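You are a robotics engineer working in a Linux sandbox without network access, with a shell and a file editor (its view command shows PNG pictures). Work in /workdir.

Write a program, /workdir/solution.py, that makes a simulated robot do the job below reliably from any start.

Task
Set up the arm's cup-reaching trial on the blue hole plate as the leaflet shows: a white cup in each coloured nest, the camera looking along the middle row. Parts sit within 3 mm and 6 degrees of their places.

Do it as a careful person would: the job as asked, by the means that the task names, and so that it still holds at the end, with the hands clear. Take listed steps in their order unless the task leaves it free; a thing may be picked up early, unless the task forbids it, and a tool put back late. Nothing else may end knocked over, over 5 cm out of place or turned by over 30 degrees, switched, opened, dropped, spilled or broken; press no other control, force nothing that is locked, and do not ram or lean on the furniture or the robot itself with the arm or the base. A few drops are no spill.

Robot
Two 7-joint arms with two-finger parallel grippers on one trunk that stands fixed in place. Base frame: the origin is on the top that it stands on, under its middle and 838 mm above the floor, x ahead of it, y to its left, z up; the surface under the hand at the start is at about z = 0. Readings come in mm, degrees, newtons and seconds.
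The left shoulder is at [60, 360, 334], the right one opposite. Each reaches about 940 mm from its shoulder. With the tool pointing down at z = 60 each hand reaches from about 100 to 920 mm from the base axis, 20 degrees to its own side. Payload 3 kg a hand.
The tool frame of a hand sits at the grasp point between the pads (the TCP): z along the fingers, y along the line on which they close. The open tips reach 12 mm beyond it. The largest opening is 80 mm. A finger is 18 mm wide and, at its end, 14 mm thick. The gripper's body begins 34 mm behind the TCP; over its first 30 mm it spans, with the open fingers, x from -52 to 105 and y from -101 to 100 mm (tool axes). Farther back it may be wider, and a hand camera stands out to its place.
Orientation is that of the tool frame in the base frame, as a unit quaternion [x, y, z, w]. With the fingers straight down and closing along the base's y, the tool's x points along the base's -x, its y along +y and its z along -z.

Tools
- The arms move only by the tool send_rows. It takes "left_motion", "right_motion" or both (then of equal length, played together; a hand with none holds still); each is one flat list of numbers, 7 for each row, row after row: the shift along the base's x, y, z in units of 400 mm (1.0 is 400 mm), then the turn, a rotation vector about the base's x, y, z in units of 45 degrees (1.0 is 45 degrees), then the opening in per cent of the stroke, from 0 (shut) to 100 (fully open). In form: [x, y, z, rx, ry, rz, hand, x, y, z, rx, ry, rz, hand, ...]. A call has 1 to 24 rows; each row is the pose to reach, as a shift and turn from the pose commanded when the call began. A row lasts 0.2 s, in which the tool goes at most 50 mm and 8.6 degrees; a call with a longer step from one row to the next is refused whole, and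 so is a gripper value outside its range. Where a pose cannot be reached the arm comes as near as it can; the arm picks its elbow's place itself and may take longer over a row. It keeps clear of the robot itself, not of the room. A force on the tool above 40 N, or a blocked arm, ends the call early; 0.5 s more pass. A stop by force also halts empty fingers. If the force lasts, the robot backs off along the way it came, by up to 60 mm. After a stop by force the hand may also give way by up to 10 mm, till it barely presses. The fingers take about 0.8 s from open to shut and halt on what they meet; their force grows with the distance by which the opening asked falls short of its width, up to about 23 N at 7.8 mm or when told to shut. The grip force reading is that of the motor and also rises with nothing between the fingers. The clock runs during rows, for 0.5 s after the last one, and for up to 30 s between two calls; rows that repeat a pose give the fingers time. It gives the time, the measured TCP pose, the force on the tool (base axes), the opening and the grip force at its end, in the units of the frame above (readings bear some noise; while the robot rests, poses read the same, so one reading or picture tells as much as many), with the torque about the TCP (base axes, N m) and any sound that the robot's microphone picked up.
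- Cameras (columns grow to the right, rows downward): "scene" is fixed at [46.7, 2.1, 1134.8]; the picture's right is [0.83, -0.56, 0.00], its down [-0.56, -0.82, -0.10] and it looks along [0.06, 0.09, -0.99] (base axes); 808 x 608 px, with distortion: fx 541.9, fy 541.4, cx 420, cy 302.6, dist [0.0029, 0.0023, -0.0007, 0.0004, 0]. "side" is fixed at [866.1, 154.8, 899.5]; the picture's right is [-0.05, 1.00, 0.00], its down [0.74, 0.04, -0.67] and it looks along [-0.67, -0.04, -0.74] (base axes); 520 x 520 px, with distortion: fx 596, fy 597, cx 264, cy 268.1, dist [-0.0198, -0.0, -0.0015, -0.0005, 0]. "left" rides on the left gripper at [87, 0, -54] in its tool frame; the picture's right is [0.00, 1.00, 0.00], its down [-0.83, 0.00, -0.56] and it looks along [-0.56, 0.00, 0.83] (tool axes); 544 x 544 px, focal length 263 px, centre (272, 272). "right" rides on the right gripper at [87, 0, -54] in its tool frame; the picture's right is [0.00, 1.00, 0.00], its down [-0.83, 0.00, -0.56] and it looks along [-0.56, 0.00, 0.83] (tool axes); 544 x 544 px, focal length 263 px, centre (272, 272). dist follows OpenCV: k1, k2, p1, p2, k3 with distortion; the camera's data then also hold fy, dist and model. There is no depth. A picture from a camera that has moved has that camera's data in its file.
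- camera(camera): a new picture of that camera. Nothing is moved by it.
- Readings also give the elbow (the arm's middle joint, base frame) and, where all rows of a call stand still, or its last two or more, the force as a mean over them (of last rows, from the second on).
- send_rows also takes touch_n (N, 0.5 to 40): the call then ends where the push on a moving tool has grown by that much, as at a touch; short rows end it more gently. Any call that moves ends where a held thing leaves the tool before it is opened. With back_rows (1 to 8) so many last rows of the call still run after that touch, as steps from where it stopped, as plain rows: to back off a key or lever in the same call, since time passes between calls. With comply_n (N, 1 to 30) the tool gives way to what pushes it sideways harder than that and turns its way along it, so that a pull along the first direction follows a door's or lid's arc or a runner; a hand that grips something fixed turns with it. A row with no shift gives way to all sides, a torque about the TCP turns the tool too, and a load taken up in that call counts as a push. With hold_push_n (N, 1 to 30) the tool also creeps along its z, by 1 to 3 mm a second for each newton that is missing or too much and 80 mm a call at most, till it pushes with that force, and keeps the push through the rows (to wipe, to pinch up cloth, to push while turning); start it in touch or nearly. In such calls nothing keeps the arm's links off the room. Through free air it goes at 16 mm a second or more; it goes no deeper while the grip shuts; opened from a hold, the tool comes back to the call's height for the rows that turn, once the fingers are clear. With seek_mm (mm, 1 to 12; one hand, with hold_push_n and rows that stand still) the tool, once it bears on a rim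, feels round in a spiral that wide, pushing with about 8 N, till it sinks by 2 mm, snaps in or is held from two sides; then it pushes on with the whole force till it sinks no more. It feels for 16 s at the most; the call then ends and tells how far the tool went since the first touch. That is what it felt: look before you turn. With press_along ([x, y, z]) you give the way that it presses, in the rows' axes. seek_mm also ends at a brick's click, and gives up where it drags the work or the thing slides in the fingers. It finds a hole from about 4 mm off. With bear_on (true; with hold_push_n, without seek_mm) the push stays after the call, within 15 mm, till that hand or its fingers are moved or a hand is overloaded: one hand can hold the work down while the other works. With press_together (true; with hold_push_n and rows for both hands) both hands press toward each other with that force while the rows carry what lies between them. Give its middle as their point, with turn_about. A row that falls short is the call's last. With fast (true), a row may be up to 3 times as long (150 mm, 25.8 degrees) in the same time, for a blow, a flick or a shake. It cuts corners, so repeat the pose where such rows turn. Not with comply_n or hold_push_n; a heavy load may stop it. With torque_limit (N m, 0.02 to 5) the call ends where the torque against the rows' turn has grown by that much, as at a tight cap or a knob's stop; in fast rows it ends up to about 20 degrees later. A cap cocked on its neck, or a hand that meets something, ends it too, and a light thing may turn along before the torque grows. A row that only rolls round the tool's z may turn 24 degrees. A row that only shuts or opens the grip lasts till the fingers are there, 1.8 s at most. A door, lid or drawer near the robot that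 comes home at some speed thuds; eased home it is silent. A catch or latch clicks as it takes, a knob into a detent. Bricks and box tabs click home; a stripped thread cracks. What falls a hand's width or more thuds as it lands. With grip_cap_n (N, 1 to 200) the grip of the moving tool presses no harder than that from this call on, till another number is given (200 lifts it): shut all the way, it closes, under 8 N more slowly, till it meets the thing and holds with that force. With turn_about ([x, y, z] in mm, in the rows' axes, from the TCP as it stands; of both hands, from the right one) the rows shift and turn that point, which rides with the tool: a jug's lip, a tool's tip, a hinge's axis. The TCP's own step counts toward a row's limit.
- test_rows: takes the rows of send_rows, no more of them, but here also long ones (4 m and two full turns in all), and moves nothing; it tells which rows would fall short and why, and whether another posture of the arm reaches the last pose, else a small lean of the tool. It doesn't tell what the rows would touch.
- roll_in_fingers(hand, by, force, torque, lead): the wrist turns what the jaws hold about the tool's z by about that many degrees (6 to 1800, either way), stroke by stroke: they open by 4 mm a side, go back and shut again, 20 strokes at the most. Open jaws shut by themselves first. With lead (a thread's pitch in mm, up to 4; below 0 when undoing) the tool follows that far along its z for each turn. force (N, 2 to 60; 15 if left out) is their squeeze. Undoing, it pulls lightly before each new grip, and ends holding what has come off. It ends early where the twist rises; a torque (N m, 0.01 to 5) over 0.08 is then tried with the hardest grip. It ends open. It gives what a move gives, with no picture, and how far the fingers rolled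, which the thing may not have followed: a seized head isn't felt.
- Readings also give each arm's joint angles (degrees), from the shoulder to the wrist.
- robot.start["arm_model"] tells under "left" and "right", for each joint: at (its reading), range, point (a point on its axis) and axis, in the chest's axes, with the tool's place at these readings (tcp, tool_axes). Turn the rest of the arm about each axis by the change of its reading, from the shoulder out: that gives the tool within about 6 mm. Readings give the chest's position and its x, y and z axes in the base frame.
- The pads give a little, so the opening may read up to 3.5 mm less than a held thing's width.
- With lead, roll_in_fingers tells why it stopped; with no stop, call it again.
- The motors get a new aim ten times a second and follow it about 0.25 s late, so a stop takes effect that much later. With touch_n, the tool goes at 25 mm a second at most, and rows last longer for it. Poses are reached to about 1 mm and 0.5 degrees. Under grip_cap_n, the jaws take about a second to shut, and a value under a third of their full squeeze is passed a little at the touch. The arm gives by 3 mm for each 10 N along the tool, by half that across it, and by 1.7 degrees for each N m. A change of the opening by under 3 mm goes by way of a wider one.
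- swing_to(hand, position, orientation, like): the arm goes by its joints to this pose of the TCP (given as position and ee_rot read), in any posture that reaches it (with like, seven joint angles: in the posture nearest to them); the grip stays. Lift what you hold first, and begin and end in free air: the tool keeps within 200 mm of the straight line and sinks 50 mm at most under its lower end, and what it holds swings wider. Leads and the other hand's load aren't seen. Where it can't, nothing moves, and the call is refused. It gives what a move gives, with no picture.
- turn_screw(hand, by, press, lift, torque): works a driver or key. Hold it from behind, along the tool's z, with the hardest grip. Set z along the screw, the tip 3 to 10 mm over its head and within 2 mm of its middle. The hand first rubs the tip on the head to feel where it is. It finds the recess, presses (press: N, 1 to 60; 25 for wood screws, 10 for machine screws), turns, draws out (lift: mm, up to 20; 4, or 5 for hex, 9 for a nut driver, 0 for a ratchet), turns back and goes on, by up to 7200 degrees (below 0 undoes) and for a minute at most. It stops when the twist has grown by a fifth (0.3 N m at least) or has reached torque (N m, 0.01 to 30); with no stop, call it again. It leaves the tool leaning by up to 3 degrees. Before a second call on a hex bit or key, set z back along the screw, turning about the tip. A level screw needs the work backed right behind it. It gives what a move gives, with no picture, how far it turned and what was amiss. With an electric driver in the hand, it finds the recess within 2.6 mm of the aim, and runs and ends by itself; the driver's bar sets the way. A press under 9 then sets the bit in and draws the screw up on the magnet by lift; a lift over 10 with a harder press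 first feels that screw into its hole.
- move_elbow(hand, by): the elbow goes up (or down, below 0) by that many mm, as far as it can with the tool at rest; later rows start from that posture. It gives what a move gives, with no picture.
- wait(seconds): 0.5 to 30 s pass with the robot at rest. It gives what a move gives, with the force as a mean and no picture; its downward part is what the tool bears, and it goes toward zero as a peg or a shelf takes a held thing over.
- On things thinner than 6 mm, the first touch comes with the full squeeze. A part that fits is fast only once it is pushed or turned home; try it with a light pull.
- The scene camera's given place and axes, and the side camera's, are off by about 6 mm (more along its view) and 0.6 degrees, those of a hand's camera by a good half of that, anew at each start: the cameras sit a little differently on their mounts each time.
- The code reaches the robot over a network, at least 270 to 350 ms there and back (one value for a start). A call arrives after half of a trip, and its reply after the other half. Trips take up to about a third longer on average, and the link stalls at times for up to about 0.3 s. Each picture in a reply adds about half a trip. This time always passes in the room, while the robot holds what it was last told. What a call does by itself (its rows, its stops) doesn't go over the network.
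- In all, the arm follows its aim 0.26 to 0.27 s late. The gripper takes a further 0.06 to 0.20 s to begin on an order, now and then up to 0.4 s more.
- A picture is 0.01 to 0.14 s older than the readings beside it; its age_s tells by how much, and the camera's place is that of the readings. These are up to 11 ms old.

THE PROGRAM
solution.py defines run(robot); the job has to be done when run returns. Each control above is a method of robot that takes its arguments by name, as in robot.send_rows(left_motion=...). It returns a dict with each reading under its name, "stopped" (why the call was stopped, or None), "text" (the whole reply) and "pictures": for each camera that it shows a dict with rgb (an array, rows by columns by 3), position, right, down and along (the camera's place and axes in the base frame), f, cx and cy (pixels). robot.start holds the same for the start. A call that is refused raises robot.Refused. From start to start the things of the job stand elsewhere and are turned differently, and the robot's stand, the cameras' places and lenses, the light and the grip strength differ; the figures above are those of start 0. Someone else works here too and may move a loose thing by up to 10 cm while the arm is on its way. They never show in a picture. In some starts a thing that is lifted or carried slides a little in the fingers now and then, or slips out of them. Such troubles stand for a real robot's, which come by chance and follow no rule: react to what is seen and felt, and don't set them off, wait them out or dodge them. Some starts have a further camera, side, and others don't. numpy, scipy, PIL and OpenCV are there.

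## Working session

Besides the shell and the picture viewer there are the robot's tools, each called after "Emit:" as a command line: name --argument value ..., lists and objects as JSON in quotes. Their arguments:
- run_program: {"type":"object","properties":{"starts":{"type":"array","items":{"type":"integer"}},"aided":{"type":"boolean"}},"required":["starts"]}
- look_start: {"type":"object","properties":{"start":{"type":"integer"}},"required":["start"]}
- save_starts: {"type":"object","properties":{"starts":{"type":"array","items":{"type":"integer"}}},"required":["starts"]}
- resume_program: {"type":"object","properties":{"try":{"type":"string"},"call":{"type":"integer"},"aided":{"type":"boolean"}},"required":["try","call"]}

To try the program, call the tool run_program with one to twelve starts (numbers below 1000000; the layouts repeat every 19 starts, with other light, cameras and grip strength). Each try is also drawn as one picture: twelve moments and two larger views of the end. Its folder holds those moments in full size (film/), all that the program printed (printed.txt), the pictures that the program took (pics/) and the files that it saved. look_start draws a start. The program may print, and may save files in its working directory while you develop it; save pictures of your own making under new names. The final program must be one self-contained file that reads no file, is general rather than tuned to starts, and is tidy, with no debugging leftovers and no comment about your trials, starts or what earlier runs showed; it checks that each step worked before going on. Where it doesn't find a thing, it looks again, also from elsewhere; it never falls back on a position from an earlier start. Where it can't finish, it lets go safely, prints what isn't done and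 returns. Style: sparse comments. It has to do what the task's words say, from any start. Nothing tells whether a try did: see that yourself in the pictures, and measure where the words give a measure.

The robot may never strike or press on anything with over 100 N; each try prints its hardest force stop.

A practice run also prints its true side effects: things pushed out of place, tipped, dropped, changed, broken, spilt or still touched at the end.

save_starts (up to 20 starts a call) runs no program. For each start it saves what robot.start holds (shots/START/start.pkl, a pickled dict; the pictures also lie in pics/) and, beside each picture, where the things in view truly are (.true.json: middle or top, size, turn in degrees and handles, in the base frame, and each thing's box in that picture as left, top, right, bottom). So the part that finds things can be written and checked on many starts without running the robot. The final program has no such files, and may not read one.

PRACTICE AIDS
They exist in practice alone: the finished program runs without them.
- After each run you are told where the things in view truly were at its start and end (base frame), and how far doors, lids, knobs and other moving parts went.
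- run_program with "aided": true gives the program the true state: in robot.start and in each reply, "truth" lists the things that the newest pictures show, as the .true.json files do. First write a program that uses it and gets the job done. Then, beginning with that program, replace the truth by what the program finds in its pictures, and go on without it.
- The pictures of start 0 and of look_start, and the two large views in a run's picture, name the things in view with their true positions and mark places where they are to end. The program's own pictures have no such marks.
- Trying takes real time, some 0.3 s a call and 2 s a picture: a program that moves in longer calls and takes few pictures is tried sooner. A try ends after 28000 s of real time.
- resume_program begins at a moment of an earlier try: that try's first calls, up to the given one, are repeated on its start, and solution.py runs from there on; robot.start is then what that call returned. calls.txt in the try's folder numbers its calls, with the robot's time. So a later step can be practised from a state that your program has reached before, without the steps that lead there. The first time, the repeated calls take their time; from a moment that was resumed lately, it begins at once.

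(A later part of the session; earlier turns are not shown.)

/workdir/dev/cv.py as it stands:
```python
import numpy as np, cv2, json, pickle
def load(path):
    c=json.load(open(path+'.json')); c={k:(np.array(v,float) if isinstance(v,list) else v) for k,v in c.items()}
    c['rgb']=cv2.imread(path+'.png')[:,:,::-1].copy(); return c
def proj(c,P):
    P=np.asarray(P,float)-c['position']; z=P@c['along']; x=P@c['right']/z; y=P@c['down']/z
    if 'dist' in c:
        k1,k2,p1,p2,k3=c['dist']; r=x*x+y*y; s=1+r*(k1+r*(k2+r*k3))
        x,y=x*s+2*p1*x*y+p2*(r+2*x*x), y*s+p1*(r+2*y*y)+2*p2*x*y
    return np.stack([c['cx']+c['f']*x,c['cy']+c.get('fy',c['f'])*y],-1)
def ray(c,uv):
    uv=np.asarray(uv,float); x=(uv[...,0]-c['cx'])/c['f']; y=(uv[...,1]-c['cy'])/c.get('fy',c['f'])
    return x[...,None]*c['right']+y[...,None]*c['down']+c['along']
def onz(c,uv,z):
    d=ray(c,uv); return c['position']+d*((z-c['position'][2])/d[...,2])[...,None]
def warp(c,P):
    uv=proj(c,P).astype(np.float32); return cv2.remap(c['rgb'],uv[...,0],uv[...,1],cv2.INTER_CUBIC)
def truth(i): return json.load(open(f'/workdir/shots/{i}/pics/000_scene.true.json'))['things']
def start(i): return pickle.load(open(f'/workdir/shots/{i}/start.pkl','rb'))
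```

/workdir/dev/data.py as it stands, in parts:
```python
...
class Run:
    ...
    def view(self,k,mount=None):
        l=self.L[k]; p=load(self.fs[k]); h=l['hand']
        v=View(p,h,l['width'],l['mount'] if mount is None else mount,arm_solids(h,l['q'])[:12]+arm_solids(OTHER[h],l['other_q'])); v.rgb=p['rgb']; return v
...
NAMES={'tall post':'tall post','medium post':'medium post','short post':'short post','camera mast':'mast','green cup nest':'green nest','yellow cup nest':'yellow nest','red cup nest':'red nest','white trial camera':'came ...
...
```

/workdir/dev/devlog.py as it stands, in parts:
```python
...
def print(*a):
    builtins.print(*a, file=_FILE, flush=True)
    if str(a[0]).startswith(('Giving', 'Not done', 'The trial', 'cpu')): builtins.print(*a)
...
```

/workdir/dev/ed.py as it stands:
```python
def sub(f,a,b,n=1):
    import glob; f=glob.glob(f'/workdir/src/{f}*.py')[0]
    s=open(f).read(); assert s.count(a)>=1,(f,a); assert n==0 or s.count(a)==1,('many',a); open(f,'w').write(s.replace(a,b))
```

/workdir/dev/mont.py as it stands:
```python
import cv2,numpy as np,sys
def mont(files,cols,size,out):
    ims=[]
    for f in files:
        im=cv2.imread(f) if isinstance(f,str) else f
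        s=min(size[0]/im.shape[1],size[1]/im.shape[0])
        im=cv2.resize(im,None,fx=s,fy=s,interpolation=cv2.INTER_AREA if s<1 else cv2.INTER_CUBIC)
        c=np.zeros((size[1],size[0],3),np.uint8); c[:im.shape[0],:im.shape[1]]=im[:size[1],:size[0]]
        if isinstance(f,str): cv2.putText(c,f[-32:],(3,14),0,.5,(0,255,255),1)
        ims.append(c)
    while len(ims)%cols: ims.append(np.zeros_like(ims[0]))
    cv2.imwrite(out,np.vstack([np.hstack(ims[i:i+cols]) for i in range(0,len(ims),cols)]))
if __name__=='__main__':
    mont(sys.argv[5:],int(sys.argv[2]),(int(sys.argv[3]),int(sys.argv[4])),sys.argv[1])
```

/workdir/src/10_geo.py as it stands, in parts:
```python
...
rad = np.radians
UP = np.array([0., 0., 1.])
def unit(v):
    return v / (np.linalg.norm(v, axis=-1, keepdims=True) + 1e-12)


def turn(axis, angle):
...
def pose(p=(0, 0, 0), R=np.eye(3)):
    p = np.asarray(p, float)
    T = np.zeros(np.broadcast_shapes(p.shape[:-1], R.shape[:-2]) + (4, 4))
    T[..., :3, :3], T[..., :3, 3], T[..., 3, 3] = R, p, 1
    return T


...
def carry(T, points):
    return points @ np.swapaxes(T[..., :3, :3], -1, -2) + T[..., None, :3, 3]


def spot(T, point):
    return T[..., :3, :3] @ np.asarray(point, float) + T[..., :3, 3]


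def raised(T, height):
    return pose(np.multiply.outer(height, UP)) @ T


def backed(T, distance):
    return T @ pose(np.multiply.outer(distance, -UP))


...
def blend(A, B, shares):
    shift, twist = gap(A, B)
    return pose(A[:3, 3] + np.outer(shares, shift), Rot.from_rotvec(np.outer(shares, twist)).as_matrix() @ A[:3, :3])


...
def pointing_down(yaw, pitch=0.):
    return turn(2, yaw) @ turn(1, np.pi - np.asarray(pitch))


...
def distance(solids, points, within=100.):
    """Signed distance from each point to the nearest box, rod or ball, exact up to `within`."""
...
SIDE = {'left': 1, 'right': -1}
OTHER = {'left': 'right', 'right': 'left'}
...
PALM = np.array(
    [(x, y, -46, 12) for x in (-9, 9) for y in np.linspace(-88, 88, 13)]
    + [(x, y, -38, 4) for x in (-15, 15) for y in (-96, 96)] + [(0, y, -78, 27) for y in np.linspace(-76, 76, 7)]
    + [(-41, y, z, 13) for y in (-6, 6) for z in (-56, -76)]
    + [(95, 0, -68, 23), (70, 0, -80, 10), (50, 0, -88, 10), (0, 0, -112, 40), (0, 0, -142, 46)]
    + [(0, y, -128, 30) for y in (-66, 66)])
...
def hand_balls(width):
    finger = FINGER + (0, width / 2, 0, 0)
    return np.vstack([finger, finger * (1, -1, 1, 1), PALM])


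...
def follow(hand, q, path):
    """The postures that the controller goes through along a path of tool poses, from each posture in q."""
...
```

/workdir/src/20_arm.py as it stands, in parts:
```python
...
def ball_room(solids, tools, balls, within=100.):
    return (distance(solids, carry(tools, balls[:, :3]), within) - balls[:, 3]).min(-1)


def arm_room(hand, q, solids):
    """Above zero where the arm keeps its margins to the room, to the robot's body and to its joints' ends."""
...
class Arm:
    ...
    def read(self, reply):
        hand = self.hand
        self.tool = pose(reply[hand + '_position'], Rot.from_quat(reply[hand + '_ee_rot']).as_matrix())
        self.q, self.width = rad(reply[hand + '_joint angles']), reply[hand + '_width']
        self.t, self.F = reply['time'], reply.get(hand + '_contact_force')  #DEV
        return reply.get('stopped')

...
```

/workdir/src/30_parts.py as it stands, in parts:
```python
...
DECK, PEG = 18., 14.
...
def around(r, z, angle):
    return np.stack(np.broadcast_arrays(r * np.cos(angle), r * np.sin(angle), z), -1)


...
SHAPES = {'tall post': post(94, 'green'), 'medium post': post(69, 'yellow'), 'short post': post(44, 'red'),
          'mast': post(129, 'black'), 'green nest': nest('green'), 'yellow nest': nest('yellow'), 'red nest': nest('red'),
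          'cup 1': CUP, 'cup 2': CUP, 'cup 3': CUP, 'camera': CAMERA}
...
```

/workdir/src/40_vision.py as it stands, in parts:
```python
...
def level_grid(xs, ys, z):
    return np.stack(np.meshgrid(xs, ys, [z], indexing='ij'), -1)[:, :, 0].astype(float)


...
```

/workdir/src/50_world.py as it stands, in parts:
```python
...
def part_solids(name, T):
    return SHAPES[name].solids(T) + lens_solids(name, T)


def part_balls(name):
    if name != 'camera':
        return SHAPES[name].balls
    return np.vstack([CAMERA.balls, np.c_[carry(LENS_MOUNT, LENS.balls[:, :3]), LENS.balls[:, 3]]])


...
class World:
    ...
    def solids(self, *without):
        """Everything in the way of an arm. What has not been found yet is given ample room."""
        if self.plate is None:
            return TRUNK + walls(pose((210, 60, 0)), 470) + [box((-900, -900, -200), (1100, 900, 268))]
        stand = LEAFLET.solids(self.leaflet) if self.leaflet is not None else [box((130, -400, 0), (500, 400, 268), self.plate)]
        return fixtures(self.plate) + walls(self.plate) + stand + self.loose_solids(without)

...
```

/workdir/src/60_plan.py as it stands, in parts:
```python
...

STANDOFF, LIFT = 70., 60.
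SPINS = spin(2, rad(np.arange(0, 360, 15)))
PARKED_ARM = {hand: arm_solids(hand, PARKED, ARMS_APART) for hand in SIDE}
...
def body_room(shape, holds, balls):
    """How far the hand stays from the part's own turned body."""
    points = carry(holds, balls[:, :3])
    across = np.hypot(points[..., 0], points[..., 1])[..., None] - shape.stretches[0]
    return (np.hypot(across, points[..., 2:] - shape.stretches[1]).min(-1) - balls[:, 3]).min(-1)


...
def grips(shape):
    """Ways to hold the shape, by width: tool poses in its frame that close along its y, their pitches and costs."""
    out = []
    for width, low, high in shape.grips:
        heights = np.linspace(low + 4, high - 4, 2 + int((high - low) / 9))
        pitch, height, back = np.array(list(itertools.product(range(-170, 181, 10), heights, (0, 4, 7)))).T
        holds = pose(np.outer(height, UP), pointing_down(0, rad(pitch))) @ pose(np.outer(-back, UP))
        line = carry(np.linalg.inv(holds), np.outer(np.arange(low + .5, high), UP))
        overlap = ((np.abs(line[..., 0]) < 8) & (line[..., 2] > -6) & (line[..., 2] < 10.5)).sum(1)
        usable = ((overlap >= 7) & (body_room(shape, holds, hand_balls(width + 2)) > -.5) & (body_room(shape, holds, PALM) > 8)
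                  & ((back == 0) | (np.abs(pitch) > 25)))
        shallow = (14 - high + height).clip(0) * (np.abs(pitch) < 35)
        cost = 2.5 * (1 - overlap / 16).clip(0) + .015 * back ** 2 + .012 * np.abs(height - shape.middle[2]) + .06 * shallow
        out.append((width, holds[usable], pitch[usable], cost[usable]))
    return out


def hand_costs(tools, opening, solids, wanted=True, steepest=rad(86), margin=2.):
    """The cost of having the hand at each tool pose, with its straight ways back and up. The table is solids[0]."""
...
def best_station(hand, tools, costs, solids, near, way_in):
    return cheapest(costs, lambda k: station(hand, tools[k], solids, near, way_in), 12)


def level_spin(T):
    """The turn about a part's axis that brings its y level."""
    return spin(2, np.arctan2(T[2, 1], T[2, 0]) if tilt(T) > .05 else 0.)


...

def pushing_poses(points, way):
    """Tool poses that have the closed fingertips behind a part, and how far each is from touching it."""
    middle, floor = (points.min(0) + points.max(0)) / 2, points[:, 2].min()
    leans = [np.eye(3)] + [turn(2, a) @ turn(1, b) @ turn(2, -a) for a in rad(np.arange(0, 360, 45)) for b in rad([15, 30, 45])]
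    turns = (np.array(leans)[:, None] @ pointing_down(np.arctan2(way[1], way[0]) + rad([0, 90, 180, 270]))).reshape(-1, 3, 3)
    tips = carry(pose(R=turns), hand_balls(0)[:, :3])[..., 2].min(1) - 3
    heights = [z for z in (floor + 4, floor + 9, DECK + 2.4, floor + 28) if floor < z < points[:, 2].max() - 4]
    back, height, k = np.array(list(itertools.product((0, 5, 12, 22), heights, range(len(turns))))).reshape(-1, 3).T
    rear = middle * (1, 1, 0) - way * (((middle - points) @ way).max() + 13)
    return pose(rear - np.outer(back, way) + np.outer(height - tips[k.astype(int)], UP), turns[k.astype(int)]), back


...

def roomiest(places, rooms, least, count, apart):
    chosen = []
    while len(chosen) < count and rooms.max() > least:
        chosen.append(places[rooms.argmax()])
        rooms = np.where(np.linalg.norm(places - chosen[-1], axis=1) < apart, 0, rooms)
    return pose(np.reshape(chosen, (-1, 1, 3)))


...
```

```bash
cd /workdir/dev; export OMP_NUM_THREADS=1 OPENBLAS_NUM_THREADS=1; cat > v14.py <<'E'
from data import *
R=Run('022_start116')
ims=[]
for k in (52,53,54,55):
    v=R.view(k); ims.append(np.uint8(255*(v.rgb[:,:,::-1]/255.)**.7))
    for t in R.L[k]['truth'] or []:
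        if 'mast' in t['name']: print(k,R.L[k]['t'],{a:b for a,b in t.items() if a not in('box',)})
cv2.imwrite('m1.png',np.vstack([np.hstack(ims[:2]),np.hstack(ims[2:])]))
E
python3 v14.py; cat ../runs/022_start116/printed.txt | tail -20; ls ../runs/022_start116; grep -n "48[0-4]" ../runs/022_start116/calls.txt | head
```

```text
52 458.2 {'name': 'camera mast', 'centre': [415.0, -215.0, 69.0], 'size': [26.0, 26.0, 129.0], 'yaw': -90.0, 'tilt': 0, 'foot_top_z': [4.0, 133.0]}
53 471.4 {'name': 'camera mast', 'centre': [310.0, 120.0, 129.0], 'size': [26.0, 26.0, 129.0], 'yaw': -75.0, 'tilt': 1, 'foot_top_z': [64.0, 194.0]}
54 481.9 {'name': 'camera mast', 'centre': [312.0, 124.0, 136.0], 'size': [26.0, 26.0, 129.0], 'yaw': -75.0, 'tilt': 3, 'foot_top_z': [71.0, 201.0]}
55 488.3 {'name': 'camera mast', 'centre': [367.0, 115.0, 261.0], 'size': [26.0, 26.0, 129.0], 'yaw': -31.0, 'tilt': 16, 'foot_top_z': [194.0, 327.0]}
The trial is set up.
cpu 423
calls.txt
film
film.png
log.pkl
log.txt
pics
printed.txt
solution.py
183:183 480.0 s send_rows
184:184 481.9 s send_rows
185:185 482.3 s camera
186:186 484.5 s send_rows
```

View /workdir/dev/m1.png

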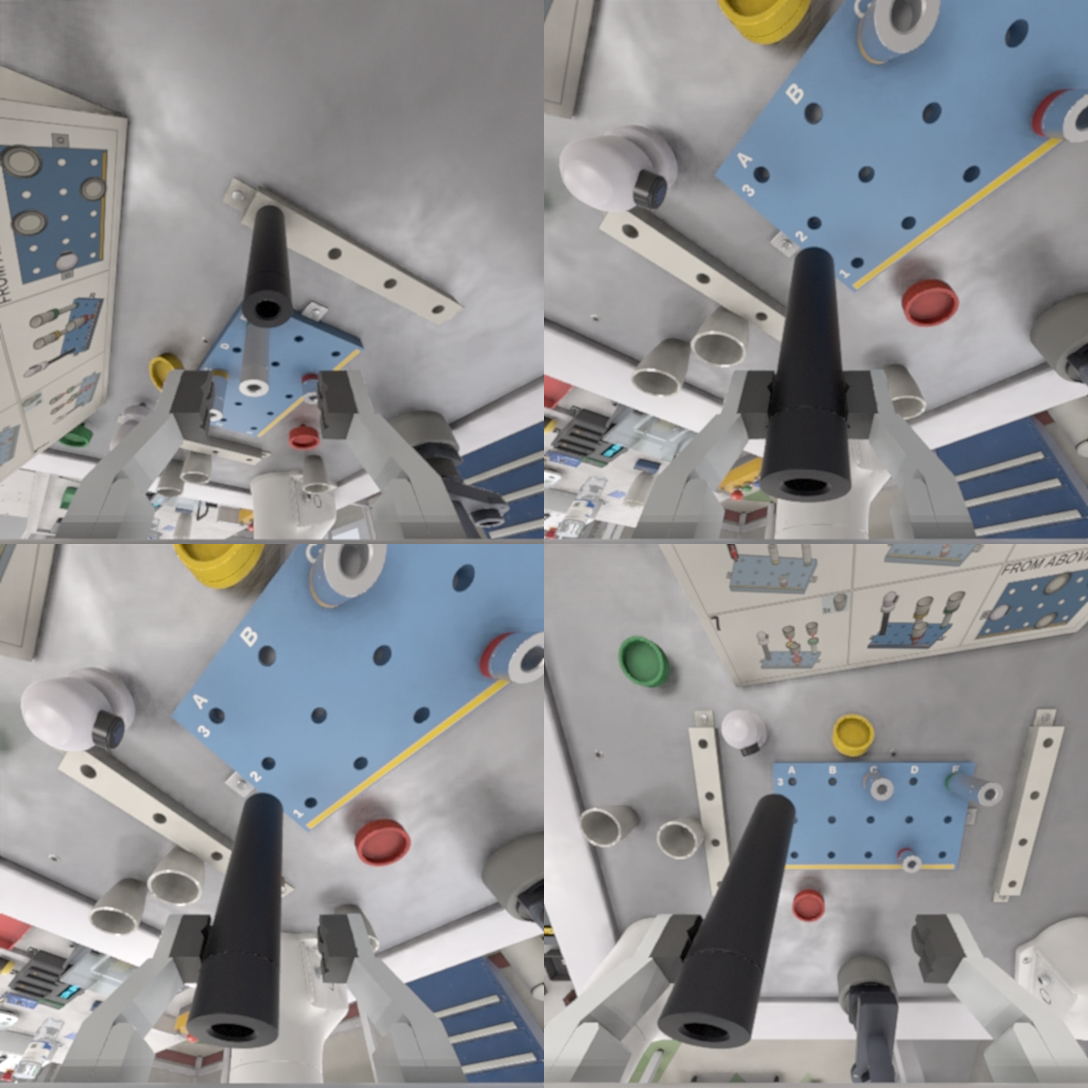

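```bash
cd /workdir/dev; export OMP_NUM_THREADS=1 OPENBLAS_NUM_THREADS=1; cat > v14.py <<'E'
from data import *
R=Run('022_start116')
ims=[]
for k,x in ((53,170),(54,150),(55,90),(56,90)):
    v=R.view(k); im=np.uint8(255*(v.rgb[:,:,::-1]/255.)**.5)[340:480,x:x+190]; ims.append(cv2.resize(im,None,fx=3,fy=3,interpolation=cv2.INTER_CUBIC))
for k in range(55,64):
    for t in R.L[k]['truth'] or []:
        if 'mast' in t['name']: print(k,R.L[k]['t'],t['centre'],t['tilt'])
cv2.imwrite('m1.png',np.vstack([np.hstack(ims[:2]),np.hstack(ims[2:])]))
E
python3 v14.py; cd ../runs; grep -h "^MOVE.*\(post\|mast\)" 01[3-9]*/log.txt 02*/log.txt | awk '{print $2,$3}' | sort | uniq -c;  grep -h "^MOVE.*\(post\|mast\)" 01[6-9]*/log.txt 02*/log.txt | sed 's/MOVE \([a-z]*\) .*hold/\1/' | sort | uniq -c | sort -k2,2 -k1,1nr | head -70
```

```text
55 488.3 [367.0, 115.0, 261.0] 16
56 491.0 [398.0, 299.0, 261.0] 16
57 494.1 [339.0, 463.0, 261.0] 16
58 497.2 [240.0, 281.0, 261.0] 15
59 501.4 [321.0, 179.0, 13.0] 90
60 510.1 [321.0, 179.0, 13.0] 90
61 513.5 [321.0, 179.0, 13.0] 90
62 516.8 [321.0, 179.0, 13.0] 90
63 520.9 [321.0, 179.0, 13.0] 90
     23 mast left
     12 mast right
     45 medium post
     44 short post
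     40 tall post
     20 mast [  0.   0. 109.] 0.0 open 40
      4 mast [  0.   0. 109.] 10.0 open 40
      1 mast [ 0.  0. 59.] 60.0 open 40
      1 mast [ 0.  0. 84.] 60.0 open 40
      1 mast [ 3. -6. 62.] 70.0 open 40
      1 mast [-5.  0. 80.] 50.0 open 40
      1 mast [-6.  0. 79.] 60.0 open 40
      1 mast [-7. -0. 69.] 80.0 open 34
     11 medium [ 0.  0. 45.] 0.0 open 40
      9 medium [ 0.  0. 45.] 10.0 open 40
      4 medium [ 0.  0. 65.] 20.0 open 40
      2 medium [ 2.  0. 48.] 30.0 open 40
      1 medium [ 0.  0. 52.] 0.0 open 40
      1 medium [ 0.  0. 52.] 10.0 open 40
      1 medium [ 0.  0. 58.] 20.0 open 40
      1 medium [ 5. -5. 54.] 70.0 open 40
      1 medium [ 6.  0. 55.] 60.0 open 40
      1 medium [-3.  0. 58.] 30.0 open 40
      1 medium [-4.  0. 57.] 40.0 open 40
      1 medium [-6.  0. 48.] 60.0 open 40
      1 medium [-6.  3. 66.] 80.0 open 40
      1 medium [-7.  0. 25.] 90.0 open 40
      1 medium [-7.  0. 45.] 90.0 open 40
      1 medium [-7. -0. 31.] 90.0 open 40
     14 short [ 0.  0. 34.] 0.0 open 40
     11 short [ 0.  0. 34.] 10.0 open 40
      1 short [ 0.  0. 34.] 20.0 open 40
      1 short [ 0.  0. 40.] 0.0 open 40
      1 short [ 0.  0. 40.] 10.0 open 40
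      1 short [ 0.  0. 40.] 40.0 open 40
      1 short [ 6.  3. 42.] 70.0 open 40
      1 short [ 7.  0. 22.] 100.0 open 40
      1 short [-3.  0. 38.] 40.0 open 40
      1 short [-4.  0. 40.] 40.0 open 40
      1 short [-7.  0. 29.] 90.0 open 40
     12 tall [ 0.  0. 74.] 0.0 open 40
      9 tall [ 0.  0. 74.] 10.0 open 40
      2 tall [-5.  0. 62.] 50.0 open 40
      2 tall [-7. -0. 42.] 90.0 open 40
      1 tall [ 6.  0. 54.] 60.0 open 40
      1 tall [ 6.  3. 92.] 70.0 open 40
      1 tall [ 6. -2. 76.] 70.0 open 34
      1 tall [ 7.  0. 26.] 90.0 open 40
      1 tall [-4.  0. 71.] 40.0 open 40
      1 tall [-5. -0. 62.] 50.0 open 40
      1 tall [-7. -0. 50.] 90.0 open 34
      1 tall [-7. -0. 50.] 90.0 open 40
```

View /workdir/dev/m1.png

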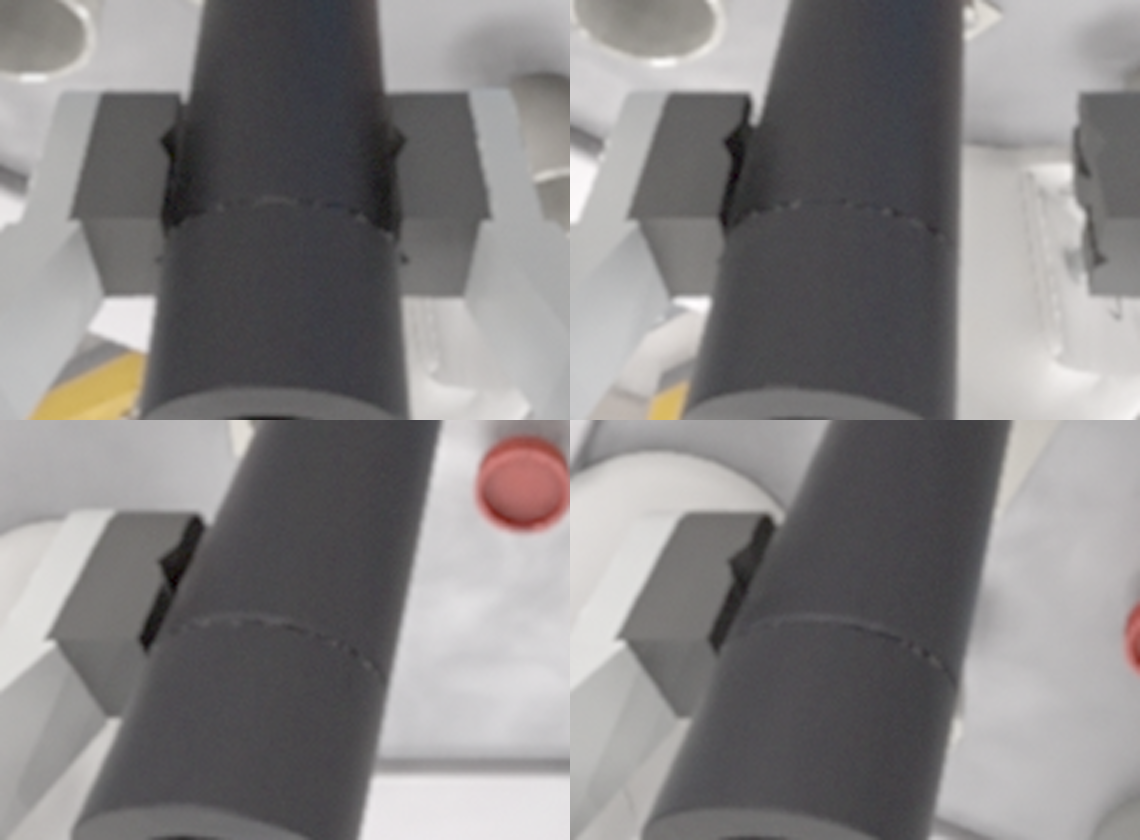

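```bash
cd /workdir/dev; export OMP_NUM_THREADS=1 OPENBLAS_NUM_THREADS=1; cat > v14.py <<'E'
from data import *
ims=[]
for name,part in (('022_start121','medium post'),('022_start123','mast')):
    R=Run(name); last=None
    for k,l in enumerate(R.L):
        for t in l['truth'] or []:
            if NAMES.get(t['name'])==part and t['tilt']>60 and t['centre'][2]<40:
                c=(tuple(t['centre']),t['yaw'])
                if c!=last: print(name,k,c)
                last=c
    l=R.L[-1]; W=World(); W.plate,W.leaflet,W.parts=l['plate'],l['leaflet'],dict(l['parts'])
    g=level_grid(np.arange(650,50,-1),np.arange(400,-400,-1),0); H=np.zeros(g.shape[:2])
    for z in (3,10,22,40,70,100,150,200): H[distance(W.solids(),g+z*UP)<0]=z
    im=cv2.applyColorMap(np.uint8(np.sqrt(H)*18),cv2.COLORMAP_VIRIDIS)
    im[distance(part_solids(part,W.parts[part]),g+13*UP)<0]=(0,0,255)
    ims.append(cv2.resize(im,None,fx=.75,fy=.75))
cv2.imwrite('m1.png',np.hstack(ims))
E
python3 v14.py; grep -h -A7 "^PUSH" ../runs/022_start12[13]/log.txt | grep -v "picture\|track" | cut -c1-200
```

```text
022_start121 14 ((407.0, 72.0, 13.0), 0.0)
022_start121 24 ((428.0, 130.0, 13.0), -6.0)
022_start121 34 ((417.0, 142.0, 13.0), -6.0)
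022_start121 44 ((430.0, 169.0, 13.0), -4.0)
022_start121 54 ((416.0, 177.0, 13.0), -8.0)
022_start123 47 ((403.0, -46.0, 13.0), 180.0)
022_start123 57 ((410.0, -47.0, 13.0), -177.0)
PUSH medium post right [393.  18.  34.] [18. 66.  0.] 15.0
  186s right rows  at [220.1  44.7 302.2] off [ 0.1 -0.3  0.2] 0.1 w 0.0 F [0.1, -0.4, 0.3] 
  188s right swing  at [412.   18.3 101.3] off [ 0.5 -0.1 -0.7] 0.2 w 0.0 F [-0.5, 0.1, -0.1] 
  193s right rows touch at [393.8  18.8  34.9] off [-0.1 -0.3  0.5] 0.2 w 0.0 F [-0.2, 0.3, -0.2] 
  196s right rows touch at [412.5  84.4  33.5] off [ 1.  -0.3 -0.9] 0.2 w 0.0 F [-0.2, 0.1, -0.3] 
--
PUSH medium post right [459.  98.  38.] [-23.  23.   0.] 30.0
  270s left swing  at [393.8 495.7 553.1] off [-0.4  0.7  0.5] 0.4 w 80.0 F [0.0, -0.2, 0.2] 
  272s right rows  at [ 394.5 -494.8  552.1] off [ 0.3  0.2 -0.5] 0.3 w 0.0 F [-0.4, 0.4, -0.5] 
  275s right swing  at [ 586.4 -231.6  358.2] off [-0.2  0.2 -0.4] 0.2 w 0.0 F [0.3, -0.1, 0.3] 
  278s right swing  at [434.2 122.6  98.8] off [-0.2 -0.1 -0.3] 0.1 w 0.0 F [-0.2, 0.1, 0.0] 
  282s right rows touch at [458.2  99.5  37.4] off [-0.9  0.4 -1.1] 0.2 w 0.0 F [0.4, -1.2, 0.6] 
--
PUSH medium post left [389.  95.  35.] [19. 33.  0.] 15.0
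  354s left rows  at [259.9 150.3 301.8] off [-0.1  0.3 -0.2] 0.2 w 0.0 F [0.0, -0.2, 0.3] 
  357s left swing  at [408.2  94.2 102.6] off [ 0.6 -0.4  0.1] 0.2 w 0.0 F [0.4, 0.4, 0.4] 
  362s left rows touch at [390.6  94.6  33.8] off [ 1.2 -0.4 -1.1] 0.2 w 0.0 F [0.9, -0.4, -0.5] 
  364s left rows touch at [408.3 127.3  33.9] off [-0.1 -0.6 -1. ] 0.2 w 0.0 F [0.2, 0.0, 0.4] 
--
PUSH medium post right [465. 149.  35.] [-29.  16.   0.] 15.0
  435s right rows  at [219.9  44.9 302.2] off [-0.1 -0.1  0.2] 0.2 w 0.1 F [1.2, 0.7, 0.1] 
  438s right swing  at [452.8 135.8 103.1] off [ 0.5 -0.4  0.1] 0.3 w 0.1 F [0.2, -0.5, 0.6] 
  442s right rows touch at [465.6 149.5  34.1] off [ 0.5  0.7 -1.3] 0.3 w 0.1 F [0.0, 0.4, 0.9] 
  444s right rows touch at [437.4 166.5  34.2] off [ 0.9  1.2 -1.2] 0.2 w 0.1 F [-0.4, -0.7, 1.0] 
  446s right rows  at [440.8 165.   94.6] off [-0.1  0.5  0.4] 0.1 w 0.1 F [-0.5, -0.3, 0.1] 
--
PUSH medium post left [ 325. -184.   39.] [-61.  16.   0.] 30.0
  255s right swing  at [ 555.  -120.9  347.9] off [-0.2  1.4  0.3] 0.2 w 66.4 F [0.0, 0.6, -0.8] 
  258s right swing  at [ 394.3 -494.7  552.5] off [ 0.1  0.3 -0.1] 0.4 w 66.4 F [0.1, 0.1, 0.8] 
  260s left rows  at [394.2 495.  552.2] off [ 0.  -0.  -0.4] 0.3 w 0.0 F [-0.4, 0.7, 0.1] 
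  262s left swing  at [566.1 160.2 411.9] off [ 0.1 -0.5 -0.1] 0.2 w 0.0 F [0.4, -0.5, 0.3] 
  265s left swing  at [ 324.4 -218.2  149.1] off [-0.7  0.6 -0.3] 0.2 w 0.0 F [0.1, -0.6, -0.7] 
  266s left swing  at [ 325.4 -219.2  100.1] off [ 0.3 -0.4  0.7] 0.2 w 0.0 F [0.2, -0.1, -0.8] 
--
PUSH mast left [364. -35.  39.] [32. -9.  0.] 30.0
  544s left rows  at [260.3 150.5 301.8] off [ 0.3  0.5 -0.2] 0.1 w 0.0 F [0.6, 0.6, -1.1] 
  547s left swing  at [399.1 -34.9  99.6] off [-0.1  0.2  0.2] 0.2 w 0.0 F [-0.3, 0.4, 0.2] 
  552s left rows touch at [361.8 -35.2  37.9] off [-0.8 -0.3 -0.9] 0.2 w 0.0 F [0.2, -0.3, 0.0] 
```

View /workdir/dev/m1.png

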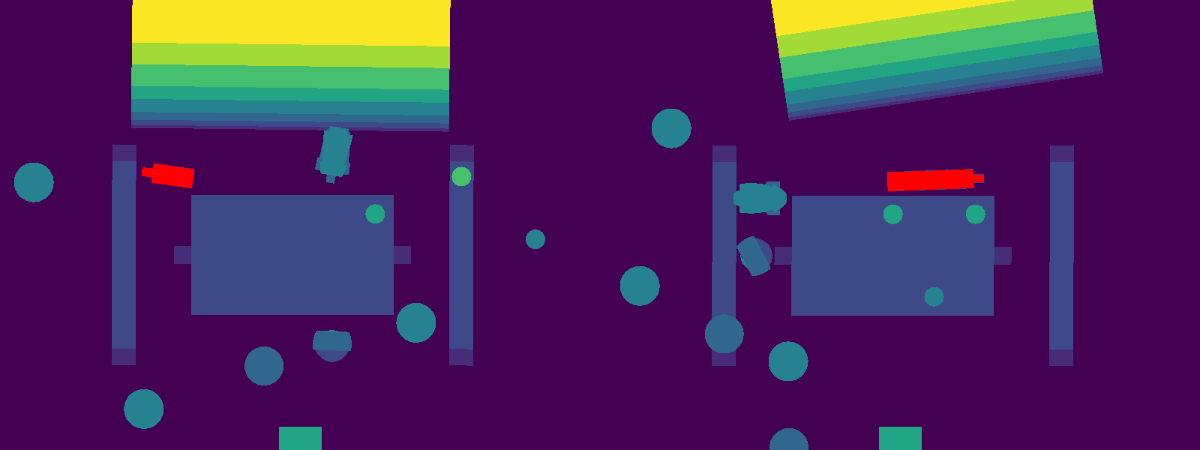

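```bash
cd /workdir/dev; export OMP_NUM_THREADS=1 OPENBLAS_NUM_THREADS=1; grep -A12 "^PUSH mast" ../runs/022_start123/log.txt | grep -v "picture\|track" | cut -c1-200; grep "^MOVE\|^PUSH\|^CORN\|^Giv" ../runs/022_start123/log.txt | cut -c1-120; time timeout 500 python3 sim.py -v run 022_start123 -1 | cut -c1-200
```

```text
PUSH mast left [364. -35.  39.] [32. -9.  0.] 30.0
  544s left rows  at [260.3 150.5 301.8] off [ 0.3  0.5 -0.2] 0.1 w 0.0 F [0.6, 0.6, -1.1] 
  547s left swing  at [399.1 -34.9  99.6] off [-0.1  0.2  0.2] 0.2 w 0.0 F [-0.3, 0.4, 0.2] 
  552s left rows touch at [361.8 -35.2  37.9] off [-0.8 -0.3 -0.9] 0.2 w 0.0 F [0.2, -0.3, 0.0] 
  554s left rows touch at [393.2 -43.   39.4] off [-1.3  0.5  0.6] 0.2 w 0.0 F [-0.5, -1.5, 1.0] 
  556s left rows  at [389.8 -42.2  97.7] off [ 0.5 -0.2 -1.7] 0.2 w 0.0 F [0.8, 0.2, 0.0] 
  559s left swing  at [355.   90.  301.7] off [-0.   0.  -0.3] 0.0 w 0.0 F [-0.3, -0.2, -0.1] 
  561s left rows  at [355.1  89.9 301.6] off [ 0.1 -0.1 -0.4] 0.2 w 79.7 F [0.0, 0.1, 0.5] 
MOVE tall post left 1.0 to [ 365. -100.    4.] 24 hold [ 0.  0. 74.] 10.0 open 40
MOVE medium post left 14.6 to [ 317. -182.   27.] 8 hold [-6.  3. 66.] 80.0 open 40
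CORNER medium post [ 284. -182.   27.]
MOVE red nest right 2.0 to [205. 235.   4.] 60 hold [ 0.  0. 22.] 20.0 open 66
PUSH medium post left [ 325. -184.   39.] [-61.  16.   0.] 30.0
MOVE medium post left 5.1 to [ 155. -155.   13.] 2 hold [-7.  0. 45.] 90.0 open 40
MOVE medium post left 6.5 to [365.  10.   4.] 24 hold [ 6.  0. 55.] 60.0 open 40
MOVE short post left 1.9 to [255. -45.   4.] 24 hold [ 0.  0. 34.] 10.0 open 40
MOVE mast right 9.3 to [ 405. -110.   27.] 8 hold [ 3. -6. 62.] 70.0 open 40
CORNER mast [405. -46.  28.]
PUSH mast left [364. -35.  39.] [32. -9.  0.] 30.0
MOVE tall post right 0.9 to [ 205. -215.    4.] 120 hold [ 0.  0. 74.] 10.0 open 40
MOVE medium post right 0.5 to [ 205. -215.    4.] 120 hold [ 0.  0. 45.] 0.0 open 40
MOVE short post right 1.4 to [ 205. -215.    4.] 120 hold [ 0.  0. 34.] 0.0 open 40
MOVE tall post right 0.8 to [ 365. -100.    4.] 24 hold [ 0.  0. 74.] 0.0 open 40
MOVE medium post right 0.7 to [365.  10.   4.] 24 hold [ 0.  0. 45.] 0.0 open 40
MOVE short post right 1.4 to [255. -45.   4.] 24 hold [ 0.  0. 34.] 0.0 open 40
Giving up: I find no way to grasp the mast.
MOVE tall post left 1.5 to [ 205. -215.    4.] 120 hold [ 0.  0. 74.] 0.0 open 40
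MOVE medium post left 0.5 to [255.  65.   4.] 120 hold [ 0.  0. 45.] 0.0 open 40
MOVE short post left 1.4 to [ 275. -215.    4.] 120 hold [ 0.  0. 34.] 0.0 open 40
MOVE tall post left 0.7 to [ 365. -100.    4.] 24 hold [ 0.  0. 74.] 0.0 open 40
MOVE medium post left 0.5 to [365.  10.   4.] 24 hold [ 0.  0. 45.] 0.0 open 40
MOVE short post left 1.1 to [255. -45.   4.] 24 hold [ 0.  0. 34.] 0.0 open 40
9 STUCK I find no way to grasp the mast 112s cpu 207 tp:l1.5*0 mp:l0.5*0 sp:l1.4*0 tp:l0.7 mp:l0.5 sp:l1.1 []
real	3m27.924s
user	3m6.214s
sys	0m19.311s
```

```bash
cd /workdir/dev; export OMP_NUM_THREADS=1 OPENBLAS_NUM_THREADS=1; cp -r ../src /tmp/src_022; cat ed.py; python3 - <<'E'
import re
p='/workdir/src/60_plan.py'; s=open(p).read()
a=s.index('def pushing_poses'); b=s.index('def roomiest')
s=s[:a]+'''def way_out(name, T, solids):
    """For each shift of a part on PUSH_GRID: how far it then is from an easy grasp; BLOCKED where it cannot lie."""
    shape, balls, shifts = SHAPES[name], part_balls(name), pose(PUSH_GRID)
    below = spot(T, shape.middle) * (1, 1, 0) + (carry(T, balls[:, :3])[:, 2].min() - 4) * UP
    free = (ball_room(solids, shifts @ raised(T, 2.), balls) > -1.5) & (distance(solids, below + PUSH_GRID) < 0)
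    elsewhere, costs = free & (np.linalg.norm(PUSH_GRID, axis=2) > 25), np.full(free.shape, BLOCKED - 1)
    for width, holds, _, _ in grips(shape):
        tools = (T @ level_spin(T) @ SPINS[:, None] @ holds).reshape(-1, 4, 4)
        tools = tools[hand_costs(tools, width + 14, solids[:1], steepest=rad(35)) < np.inf]
        for tool in np.random.default_rng(0).permutation(tools)[:50]:
            costs = np.minimum(costs, 2 * hand_costs(shifts @ tool, width + 14, solids, elsewhere))
    for _ in range(len(PUSH_GRID)):
        costs = np.where(free, np.minimum(costs, cv2.erode(costs, np.ones((3, 3))) + .5), BLOCKED)
    return costs


def pushing_poses(name, T, way):
    """Tool poses that have the closed fingertips just behind a part that is to go this way."""
    points, body, fingers = carry(T, part_balls(name)[:, :3]), part_solids(name, T), hand_balls(0)[:-len(PALM)]
    low, high = points.min(0), points.max(0)
    leans = [np.eye(3)] + [turn(2, a) @ turn(1, b) @ turn(2, -a) for a in rad(np.arange(0, 360, 45)) for b in rad([15, 30, 45])]
    turns = np.array(leans)[:, None] @ pointing_down(np.arctan2(way[1], way[0]) + rad([0, 90, 180, 270]))
    tools = backed(pose((low + high) * (.5, .5, 0), turns.reshape(-1, 3, 3)), 9.)
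    heights = [z for z in (low[2] + 4, low[2] + 9, DECK + 2.4, low[2] + 28) if low[2] < z < high[2] - 4]
    tools = raised(tools, np.subtract.outer(heights, carry(tools, fingers[:, :3])[..., 2].min(1) - 3)).reshape(-1, 4, 4)
    run_up = pose(np.outer(np.arange(-100, 0, 2), way))
    touching = ball_room(body, run_up[:, None] @ tools, fingers) < 0
    tools = run_up[touching.argmax(0)] @ tools
    return pose(-RUN_UP * way) @ tools[touching.any(0) & (ball_room(body, tools, PALM) > 8)]


def plan_push(name, T, solids, postures_now):
    """A push with the fingertips that brings a part nearer to the open: hand, entry posture, first pose, stroke."""
    headings = rad(np.arange(0, 360, 15))
    shifts = around(np.c_[[30., 55., 85., 120.]], 0, headings).reshape(-1, 3)
    cells = np.int32((np.multiply.outer(np.linspace(.1, 1, 10), shifts) - PUSH_GRID[0, 0]) / 10 + .5)
    passed = way_out(name, T, solids)[cells[..., 0], cells[..., 1]]
    slant = np.abs(unit(shifts) @ T[:3, 2] * np.cross(unit(shifts), T[:3, 2])[:, 2])
    ranks = np.where(passed.max(0) < BLOCKED, passed[-1] + np.linalg.norm(shifts, axis=1) * (.01 + .04 * slant), np.inf)
    for shift in shifts[np.argsort(ranks)[:min(40, np.isfinite(ranks).sum())]]:
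        starts, stroke = pushing_poses(name, T, unit(shift)), shift + RUN_UP * unit(shift)
        costs = hand_costs(starts, 0, solids + part_solids(name, T)) + .04 * starts[:, 2, 3]
        for share in np.linspace(.2, 1, 5):
            costs += hand_costs(pose(share * stroke) @ starts, 0, solids, np.isfinite(costs)) / 5
        options = {hand: best_station(hand, starts, costs, solids, postures_now[hand], backed) for hand in SIDE}
        for hand, (_, k, entry) in sorted(options.items(), key=lambda option: option[1][0]):
            if k is not None:
                way = np.concatenate([backed(starts[k], np.arange(STANDOFF, 0, -15)), blend(starts[k], pose(stroke) @ starts[k], np.linspace(0, 1, 9))])
                if arm_room(hand, follow(hand, entry[None], way), solids + PARKED_ARM[OTHER[hand]]).min() > 0:
                    return hand, entry, starts[k], stroke


'''+s[b:]
s=s.replace("STANDOFF, LIFT = 70., 60.\n","STANDOFF, LIFT, RUN_UP = 70., 60., 7.\nPUSH_GRID, BLOCKED = level_grid(np.arange(-200, 201, 10), np.arange(-200, 201, 10), 0), 99.\n")
s=s.replace("""        heights = np.linspace(low + 4, high - 4, 2 + int((high - low) / 9))
""","""        heights = np.linspace(low + 4, high - 4, 2 + int((high - low) / 9))
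        heights[np.abs(heights - high + 26).argmin()] = high - 26 if high - low > 50 else heights[0]
""")
open(p,'w').write(s)
E
cat > v14.py <<'E'
from data import *
for n in ('mast','tall post','medium post','short post'):
    for w,h,p,c in grips(SHAPES[n]):
        print(n,[(int(pp),round(hh[2,3],1),round(cc,2),round(float(body_room(SHAPES[n],hh[None],PALM)[0]),1)) for hh,pp,cc in zip(h,p,c) if abs(pp)<=20])
E
python3 v14.py
```

```text
def sub(f,a,b,n=1):
    import glob; f=glob.glob(f'/workdir/src/{f}*.py')[0]
    s=open(f).read(); assert s.count(a)>=1,(f,a); assert n==0 or s.count(a)==1,('many',a); open(f,'w').write(s.replace(a,b))
mast [(-20, np.float64(108.5), np.float64(0.53), 11.5), (-20, np.float64(116.8), np.float64(0.73), 18.7), (-20, np.float64(125.0), np.float64(1.48), 26.4), (-10, np.float64(108.5), np.float64(0.53), 11.9), (-10, np.float64(116.8), np.float64(0.73), 20.0), (-10, np.float64(125.0), np.float64(1.48), 28.1), (0, np.float64(103.0), np.float64(0.46), 8.0), (0, np.float64(108.5), np.float64(0.53), 13.6), (0, np.float64(116.8), np.float64(0.73), 21.8), (0, np.float64(125.0), np.float64(1.64), 30.0), (10, np.float64(108.5), np.float64(0.53), 11.9), (10, np.float64(116.8), np.float64(0.73), 20.0), (10, np.float64(125.0), np.float64(1.48), 28.1), (20, np.float64(108.5), np.float64(0.53), 11.5), (20, np.float64(116.8), np.float64(0.73), 18.7), (20, np.float64(125.0), np.float64(1.48), 26.4)]
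tall post [(-20, np.float64(74.0), np.float64(0.32), 11.9), (-20, np.float64(82.0), np.float64(0.54), 19.0), (-20, np.float64(90.0), np.float64(1.27), 26.4), (-10, np.float64(74.0), np.float64(0.32), 12.4), (-10, np.float64(82.0), np.float64(0.54), 20.2), (-10, np.float64(90.0), np.float64(1.27), 28.1), (0, np.float64(68.0), np.float64(0.25), 8.0), (0, np.float64(74.0), np.float64(0.32), 14.0), (0, np.float64(82.0), np.float64(0.54), 22.0), (0, np.float64(90.0), np.float64(1.43), 30.0), (10, np.float64(74.0), np.float64(0.32), 12.4), (10, np.float64(82.0), np.float64(0.54), 20.2), (10, np.float64(90.0), np.float64(1.27), 28.1), (20, np.float64(74.0), np.float64(0.32), 11.9), (20, np.float64(82.0), np.float64(0.54), 19.0), (20, np.float64(90.0), np.float64(1.27), 26.4)]
medium post [(-20, np.float64(51.6), np.float64(0.2), 14.1), (-20, np.float64(58.3), np.float64(0.48), 20.1), (-20, np.float64(65.0), np.float64(1.12), 26.4), (-10, np.float64(51.6), np.float64(0.2), 14.9), (-10, np.float64(58.3), np.float64(0.48), 21.5), (-10, np.float64(65.0), np.float64(1.12), 28.1), (0, np.float64(43.0), np.float64(0.1), 8.0), (0, np.float64(51.6), np.float64(0.2), 16.6), (0, np.float64(58.3), np.float64(0.48), 23.3), (0, np.float64(65.0), np.float64(1.28), 30.0), (10, np.float64(51.6), np.float64(0.2), 14.9), (10, np.float64(58.3), np.float64(0.48), 21.5), (10, np.float64(65.0), np.float64(1.12), 28.1), (20, np.float64(51.6), np.float64(0.2), 14.1), (20, np.float64(58.3), np.float64(0.48), 20.1), (20, np.float64(65.0), np.float64(1.12), 26.4)]
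short post [(-20, np.float64(23.5), np.float64(0.02), 11.5), (-20, np.float64(29.0), np.float64(0.08), 16.3), (-20, np.float64(34.5), np.float64(0.42), 21.2), (-20, np.float64(40.0), np.float64(0.97), 26.4), (-10, np.float64(23.5), np.float64(0.02), 11.9), (-10, np.float64(29.0), np.float64(0.08), 17.3), (-10, np.float64(34.5), np.float64(0.42), 22.7), (-10, np.float64(40.0), np.float64(0.97), 28.1), (0, np.float64(18.0), np.float64(0.99), 8.0), (0, np.float64(23.5), np.float64(0.17), 13.5), (0, np.float64(29.0), np.float64(0.08), 19.0), (0, np.float64(34.5), np.float64(0.42), 24.5), (0, np.float64(40.0), np.float64(1.13), 30.0), (10, np.float64(23.5), np.float64(0.02), 11.9), (10, np.float64(29.0), np.float64(0.08), 17.3), (10, np.float64(34.5), np.float64(0.42), 22.7), (10, np.float64(40.0), np.float64(0.97), 28.1), (20, np.float64(23.5), np.float64(0.02), 11.5), (20, np.float64(29.0), np.float64(0.08), 16.3), (20, np.float64(34.5), np.float64(0.42), 21.2), (20, np.float64(40.0), np.float64(0.97), 26.4)]
```

```bash
cd /workdir/dev; export OMP_NUM_THREADS=1 OPENBLAS_NUM_THREADS=1; python3 - <<'E'
from ed import sub
sub('60',"""        heights = np.linspace(low + 4, high - 4, 2 + int((high - low) / 9))
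        heights[np.abs(heights - high + 26).argmin()] = high - 26 if high - low > 50 else heights[0]
""","""        deep = [high - 26] * (high - low > 50)
        heights = [*np.linspace(low + 4, high - 4, 2 + int((high - low) / 9)), *deep]
""")
sub('60',"(body_room(shape, holds, PALM) > 8)","(body_room(shape, holds, PALM) > 6)")
sub('60',"""        shallow = (14 - high + height).clip(0) * (np.abs(pitch) < 35)
""","""        shallow = ((14 - high + height).clip(0) + 7 * (height > max(deep, default=high))) * (np.abs(pitch) < 35)
""")
sub('70',"self.cleared.count(name) < 4","self.cleared.count(name) < 6")
sub('70',"MOST_MOVES = 45","MOST_MOVES = 60")
E
python3 v14.py | sed 's/np.float64//g' | cut -c1-900; (time timeout 550 python3 sim.py -v run 022_start123 -1 | cut -c1-200) 2>&1 & (time timeout 550 python3 sim.py -v run 022_start121 14 | cut -c1-200) > /tmp/b.txt 2>&1; wait; cat /tmp/b.txt
```

```text
mast [(-20, (108.5), (0.95), 11.5), (-20, (116.8), (1.15), 18.7), (-20, (125.0), (1.9), 26.4), (-20, (103.0), (0.46), 7.1), (-10, (108.5), (0.95), 11.9), (-10, (116.8), (1.15), 20.0), (-10, (125.0), (1.9), 28.1), (-10, (103.0), (0.46), 6.6), (0, (108.5), (0.95), 13.6), (0, (116.8), (1.15), 21.8), (0, (125.0), (2.06), 30.0), (0, (103.0), (0.46), 8.0), (10, (108.5), (0.95), 11.9), (10, (116.8), (1.15), 20.0), (10, (125.0), (1.9), 28.1), (10, (103.0), (0.46), 6.6), (20, (108.5), (0.95), 11.5), (20, (116.8), (1.15), 18.7), (20, (125.0), (1.9), 26.4), (20, (103.0), (0.46), 7.1)]
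tall post [(-20, (74.0), (0.74), 11.9), (-20, (82.0), (0.96), 19.0), (-20, (90.0), (1.69), 26.4), (-20, (68.0), (0.25), 7.1), (-10, (74.0), (0.74), 12.4), (-10, (82.0), (0.96), 20.2), (-10, (90.0), (1.69), 28.1), (-10, (68.0), (0.25), 6.6), (0, (66.0), (0.23), 6.0), (0, (74.0), (0.74), 14.0), (0, (82.0), (0.96), 22.0), (0, (90.0), (1.85), 30.0), (0, (68.0), (0.25), 8.0), (10, (74.0), (0.74), 12.4), (10, (82.0), (0.96), 20.2), (10, (90.0), (1.69), 28.1), (10, (68.0), (0.25), 6.6), (20, (74.0), (0.74), 11.9), (20, (82.0), (0.96), 19.0), (20, (90.0), (1.69), 26.4), (20, (68.0), (0.25), 7.1)]
medium post [(-20, (44.9), (0.54), 8.6), (-20, (51.6), (0.62), 14.1), (-20, (58.3), (0.9), 20.1), (-20, (65.0), (1.54), 26.4), (-20, (43.0), (0.1), 7.1), (-10, (44.9), (0.54), 8.4), (-10, (51.6), (0.62), 14.9), (-10, (58.3), (0.9), 21.5), (-10, (65.0), (1.54), 28.1), (-10, (43.0), (0.1), 6.6), (0, (44.9), (0.54), 9.9), (0, (51.6), (0.62), 16.6), (0, (58.3), (0.9), 23.3), (0, (65.0), (1.7), 30.0), (0, (43.0), (0.1), 8.0), (10, (44.9), (0.54), 8.4), (10, (51.6), (0.62), 14.9), (10, (58.3), (0.9), 21.5), (10, (65.0), (1.54), 28.1), (10, (43.0), (0.1), 6.6), (20, (44.9), (0.54), 8.6), (20, (51.6), (0.62), 14.1), (20, (58.3), (0.9), 20.1), (20, (65.0), (1.54), 26.4), (20, (43.0), (0.1), 7.1)]
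short post [(-20, (18.0), (0.99), 7.1), (-20, (23.5), (0.02), 11.5), (-20, (29.0), (0.08), 16.3), (-20, (34.5), (0.42), 21.2), (-20, (40.0), (0.97), 26.4), (-10, (18.0), (0.99), 6.6), (-10, (23.5), (0.02), 11.9), (-10, (29.0), (0.08), 17.3), (-10, (34.5), (0.42), 22.7), (-10, (40.0), (0.97), 28.1), (0, (18.0), (0.99), 8.0), (0, (23.5), (0.17), 13.5), (0, (29.0), (0.08), 19.0), (0, (34.5), (0.42), 24.5), (0, (40.0), (1.13), 30.0), (10, (18.0), (0.99), 6.6), (10, (23.5), (0.02), 11.9), (10, (29.0), (0.08), 17.3), (10, (34.5), (0.42), 22.7), (10, (40.0), (0.97), 28.1), (20, (18.0), (0.99), 7.1), (20, (23.5), (0.02), 11.5), (20, (29.0), (0.08), 16.3), (20, (34.5), (0.42), 21.2), (20, (40.0), (0.97), 26.4)]
PUSH mast right [412.  40.  21.] [ -0. -92.   0.] 15.0
MOVE mast left 3.1 to [ 245. -290.   13.] 2 hold [ 7.  0. 43.] 90.0 open 40
MOVE mast left 4.2 to [310. 120.   4.] 24 hold [ 3.  0. 69.] 60.0 open 40
MOVE red nest right 2.9 to [255. -45.  34.] 24 hold [ 0.  0. 22.] 10.0 open 66
MOVE yellow nest right 4.6 to [365.  10.  59.] 24 hold [-1. -2. 28.] 30.0 open 66
MOVE green nest right 2.8 to [ 365. -100.   84.] 24 hold [ 0.  0. 22.] 0.0 open 66
MOVE camera right 3.4 to [310. 120. 119.] 1 hold [ 0.  2. 51.] 30.0 open 54.4
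MOVE cup 3 right 0.8 to [255. -45.  54.] 24 hold [ 0.  0. 37.] 0.0 open 66
MOVE cup 1 right 1.5 to [365.  10.  79.] 24 hold [ 0.  0. 37.] 0.0 open 66
MOVE cup 2 right 1.9 to [ 365. -100.  104.] 24 hold [ 0.  0. 37.] 20.0 open 66
9 ok 225s cpu 151 PUSH-mm:r[ -0. -92.]z21l15 mm:l3.1*90 mm:l4.2 rn:r2.9 yn:r4.6 gn:r2.8 cc:r3.4 c3:r0.8 c1:r1.5 c2:r1.9 []

real	2m31.268s
user	2m9.039s
sys	0m18.000s
PUSH medium post right [408.  16.  32.] [ 0. 92.  0.] 0.0
MOVE medium post right 3.7 to [291. 100.  31.] 2 hold [ 7.  0. 31.] 90.0 open 40
MOVE medium post right 5.1 to [365.  10.   4.] 24 hold [ 6.  0. 46.] 60.0 open 40
MOVE short post left 2.3 to [255. -45.   4.] 24 hold [ 0.  0. 34.] 0.0 open 40
MOVE mast left 1.2 to [311. 120.   4.] 24 hold [  0.   0. 103.] 0.0 open 40
MOVE red nest left 2.0 to [255. -45.  34.] 24 hold [ 0.  0. 22.] 20.0 open 66
MOVE yellow nest left 1.6 to [365.  10.  59.] 24 hold [ 0.  0. 22.] 10.0 open 66
MOVE green nest left 2.4 to [ 365. -100.   84.] 24 hold [-2. -0. 21.] 30.0 open 66
MOVE camera left 5.0 to [311. 120. 119.] 24 hold [ 1.  3. 24.] 60.0 open 59.6
MOVE camera left 1.6 to [311. 120. 119.] 1 hold [ 0.  0. 56.] 10.0 open 54.4
MOVE cup 3 right 2.7 to [255. -45.  54.] 24 hold [ 0.  0. 37.] 20.0 open 66
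MOVE cup 2 right 1.7 to [365.  10.  79.] 24 hold [ 0.  0. 37.] 10.0 open 66
MOVE cup 1 right 1.7 to [ 365. -100.  104.] 24 hold [ 0.  0. 37.] 10.0 open 66
7 ok 282s cpu 101 PUSH-mp:r[ 0. 92.]z32l0 mp:r3.7*90 mp:r5.1 sp:l2.3 mm:l1.2 rn:l2.0 yn:l1.6 gn:l2.4 cc:l5.0 cc:l1.6 c3:r2.7 c2:r1.7 c1:r1.7 []

real	1m41.473s
user	1m34.612s
sys	0m4.372s
```

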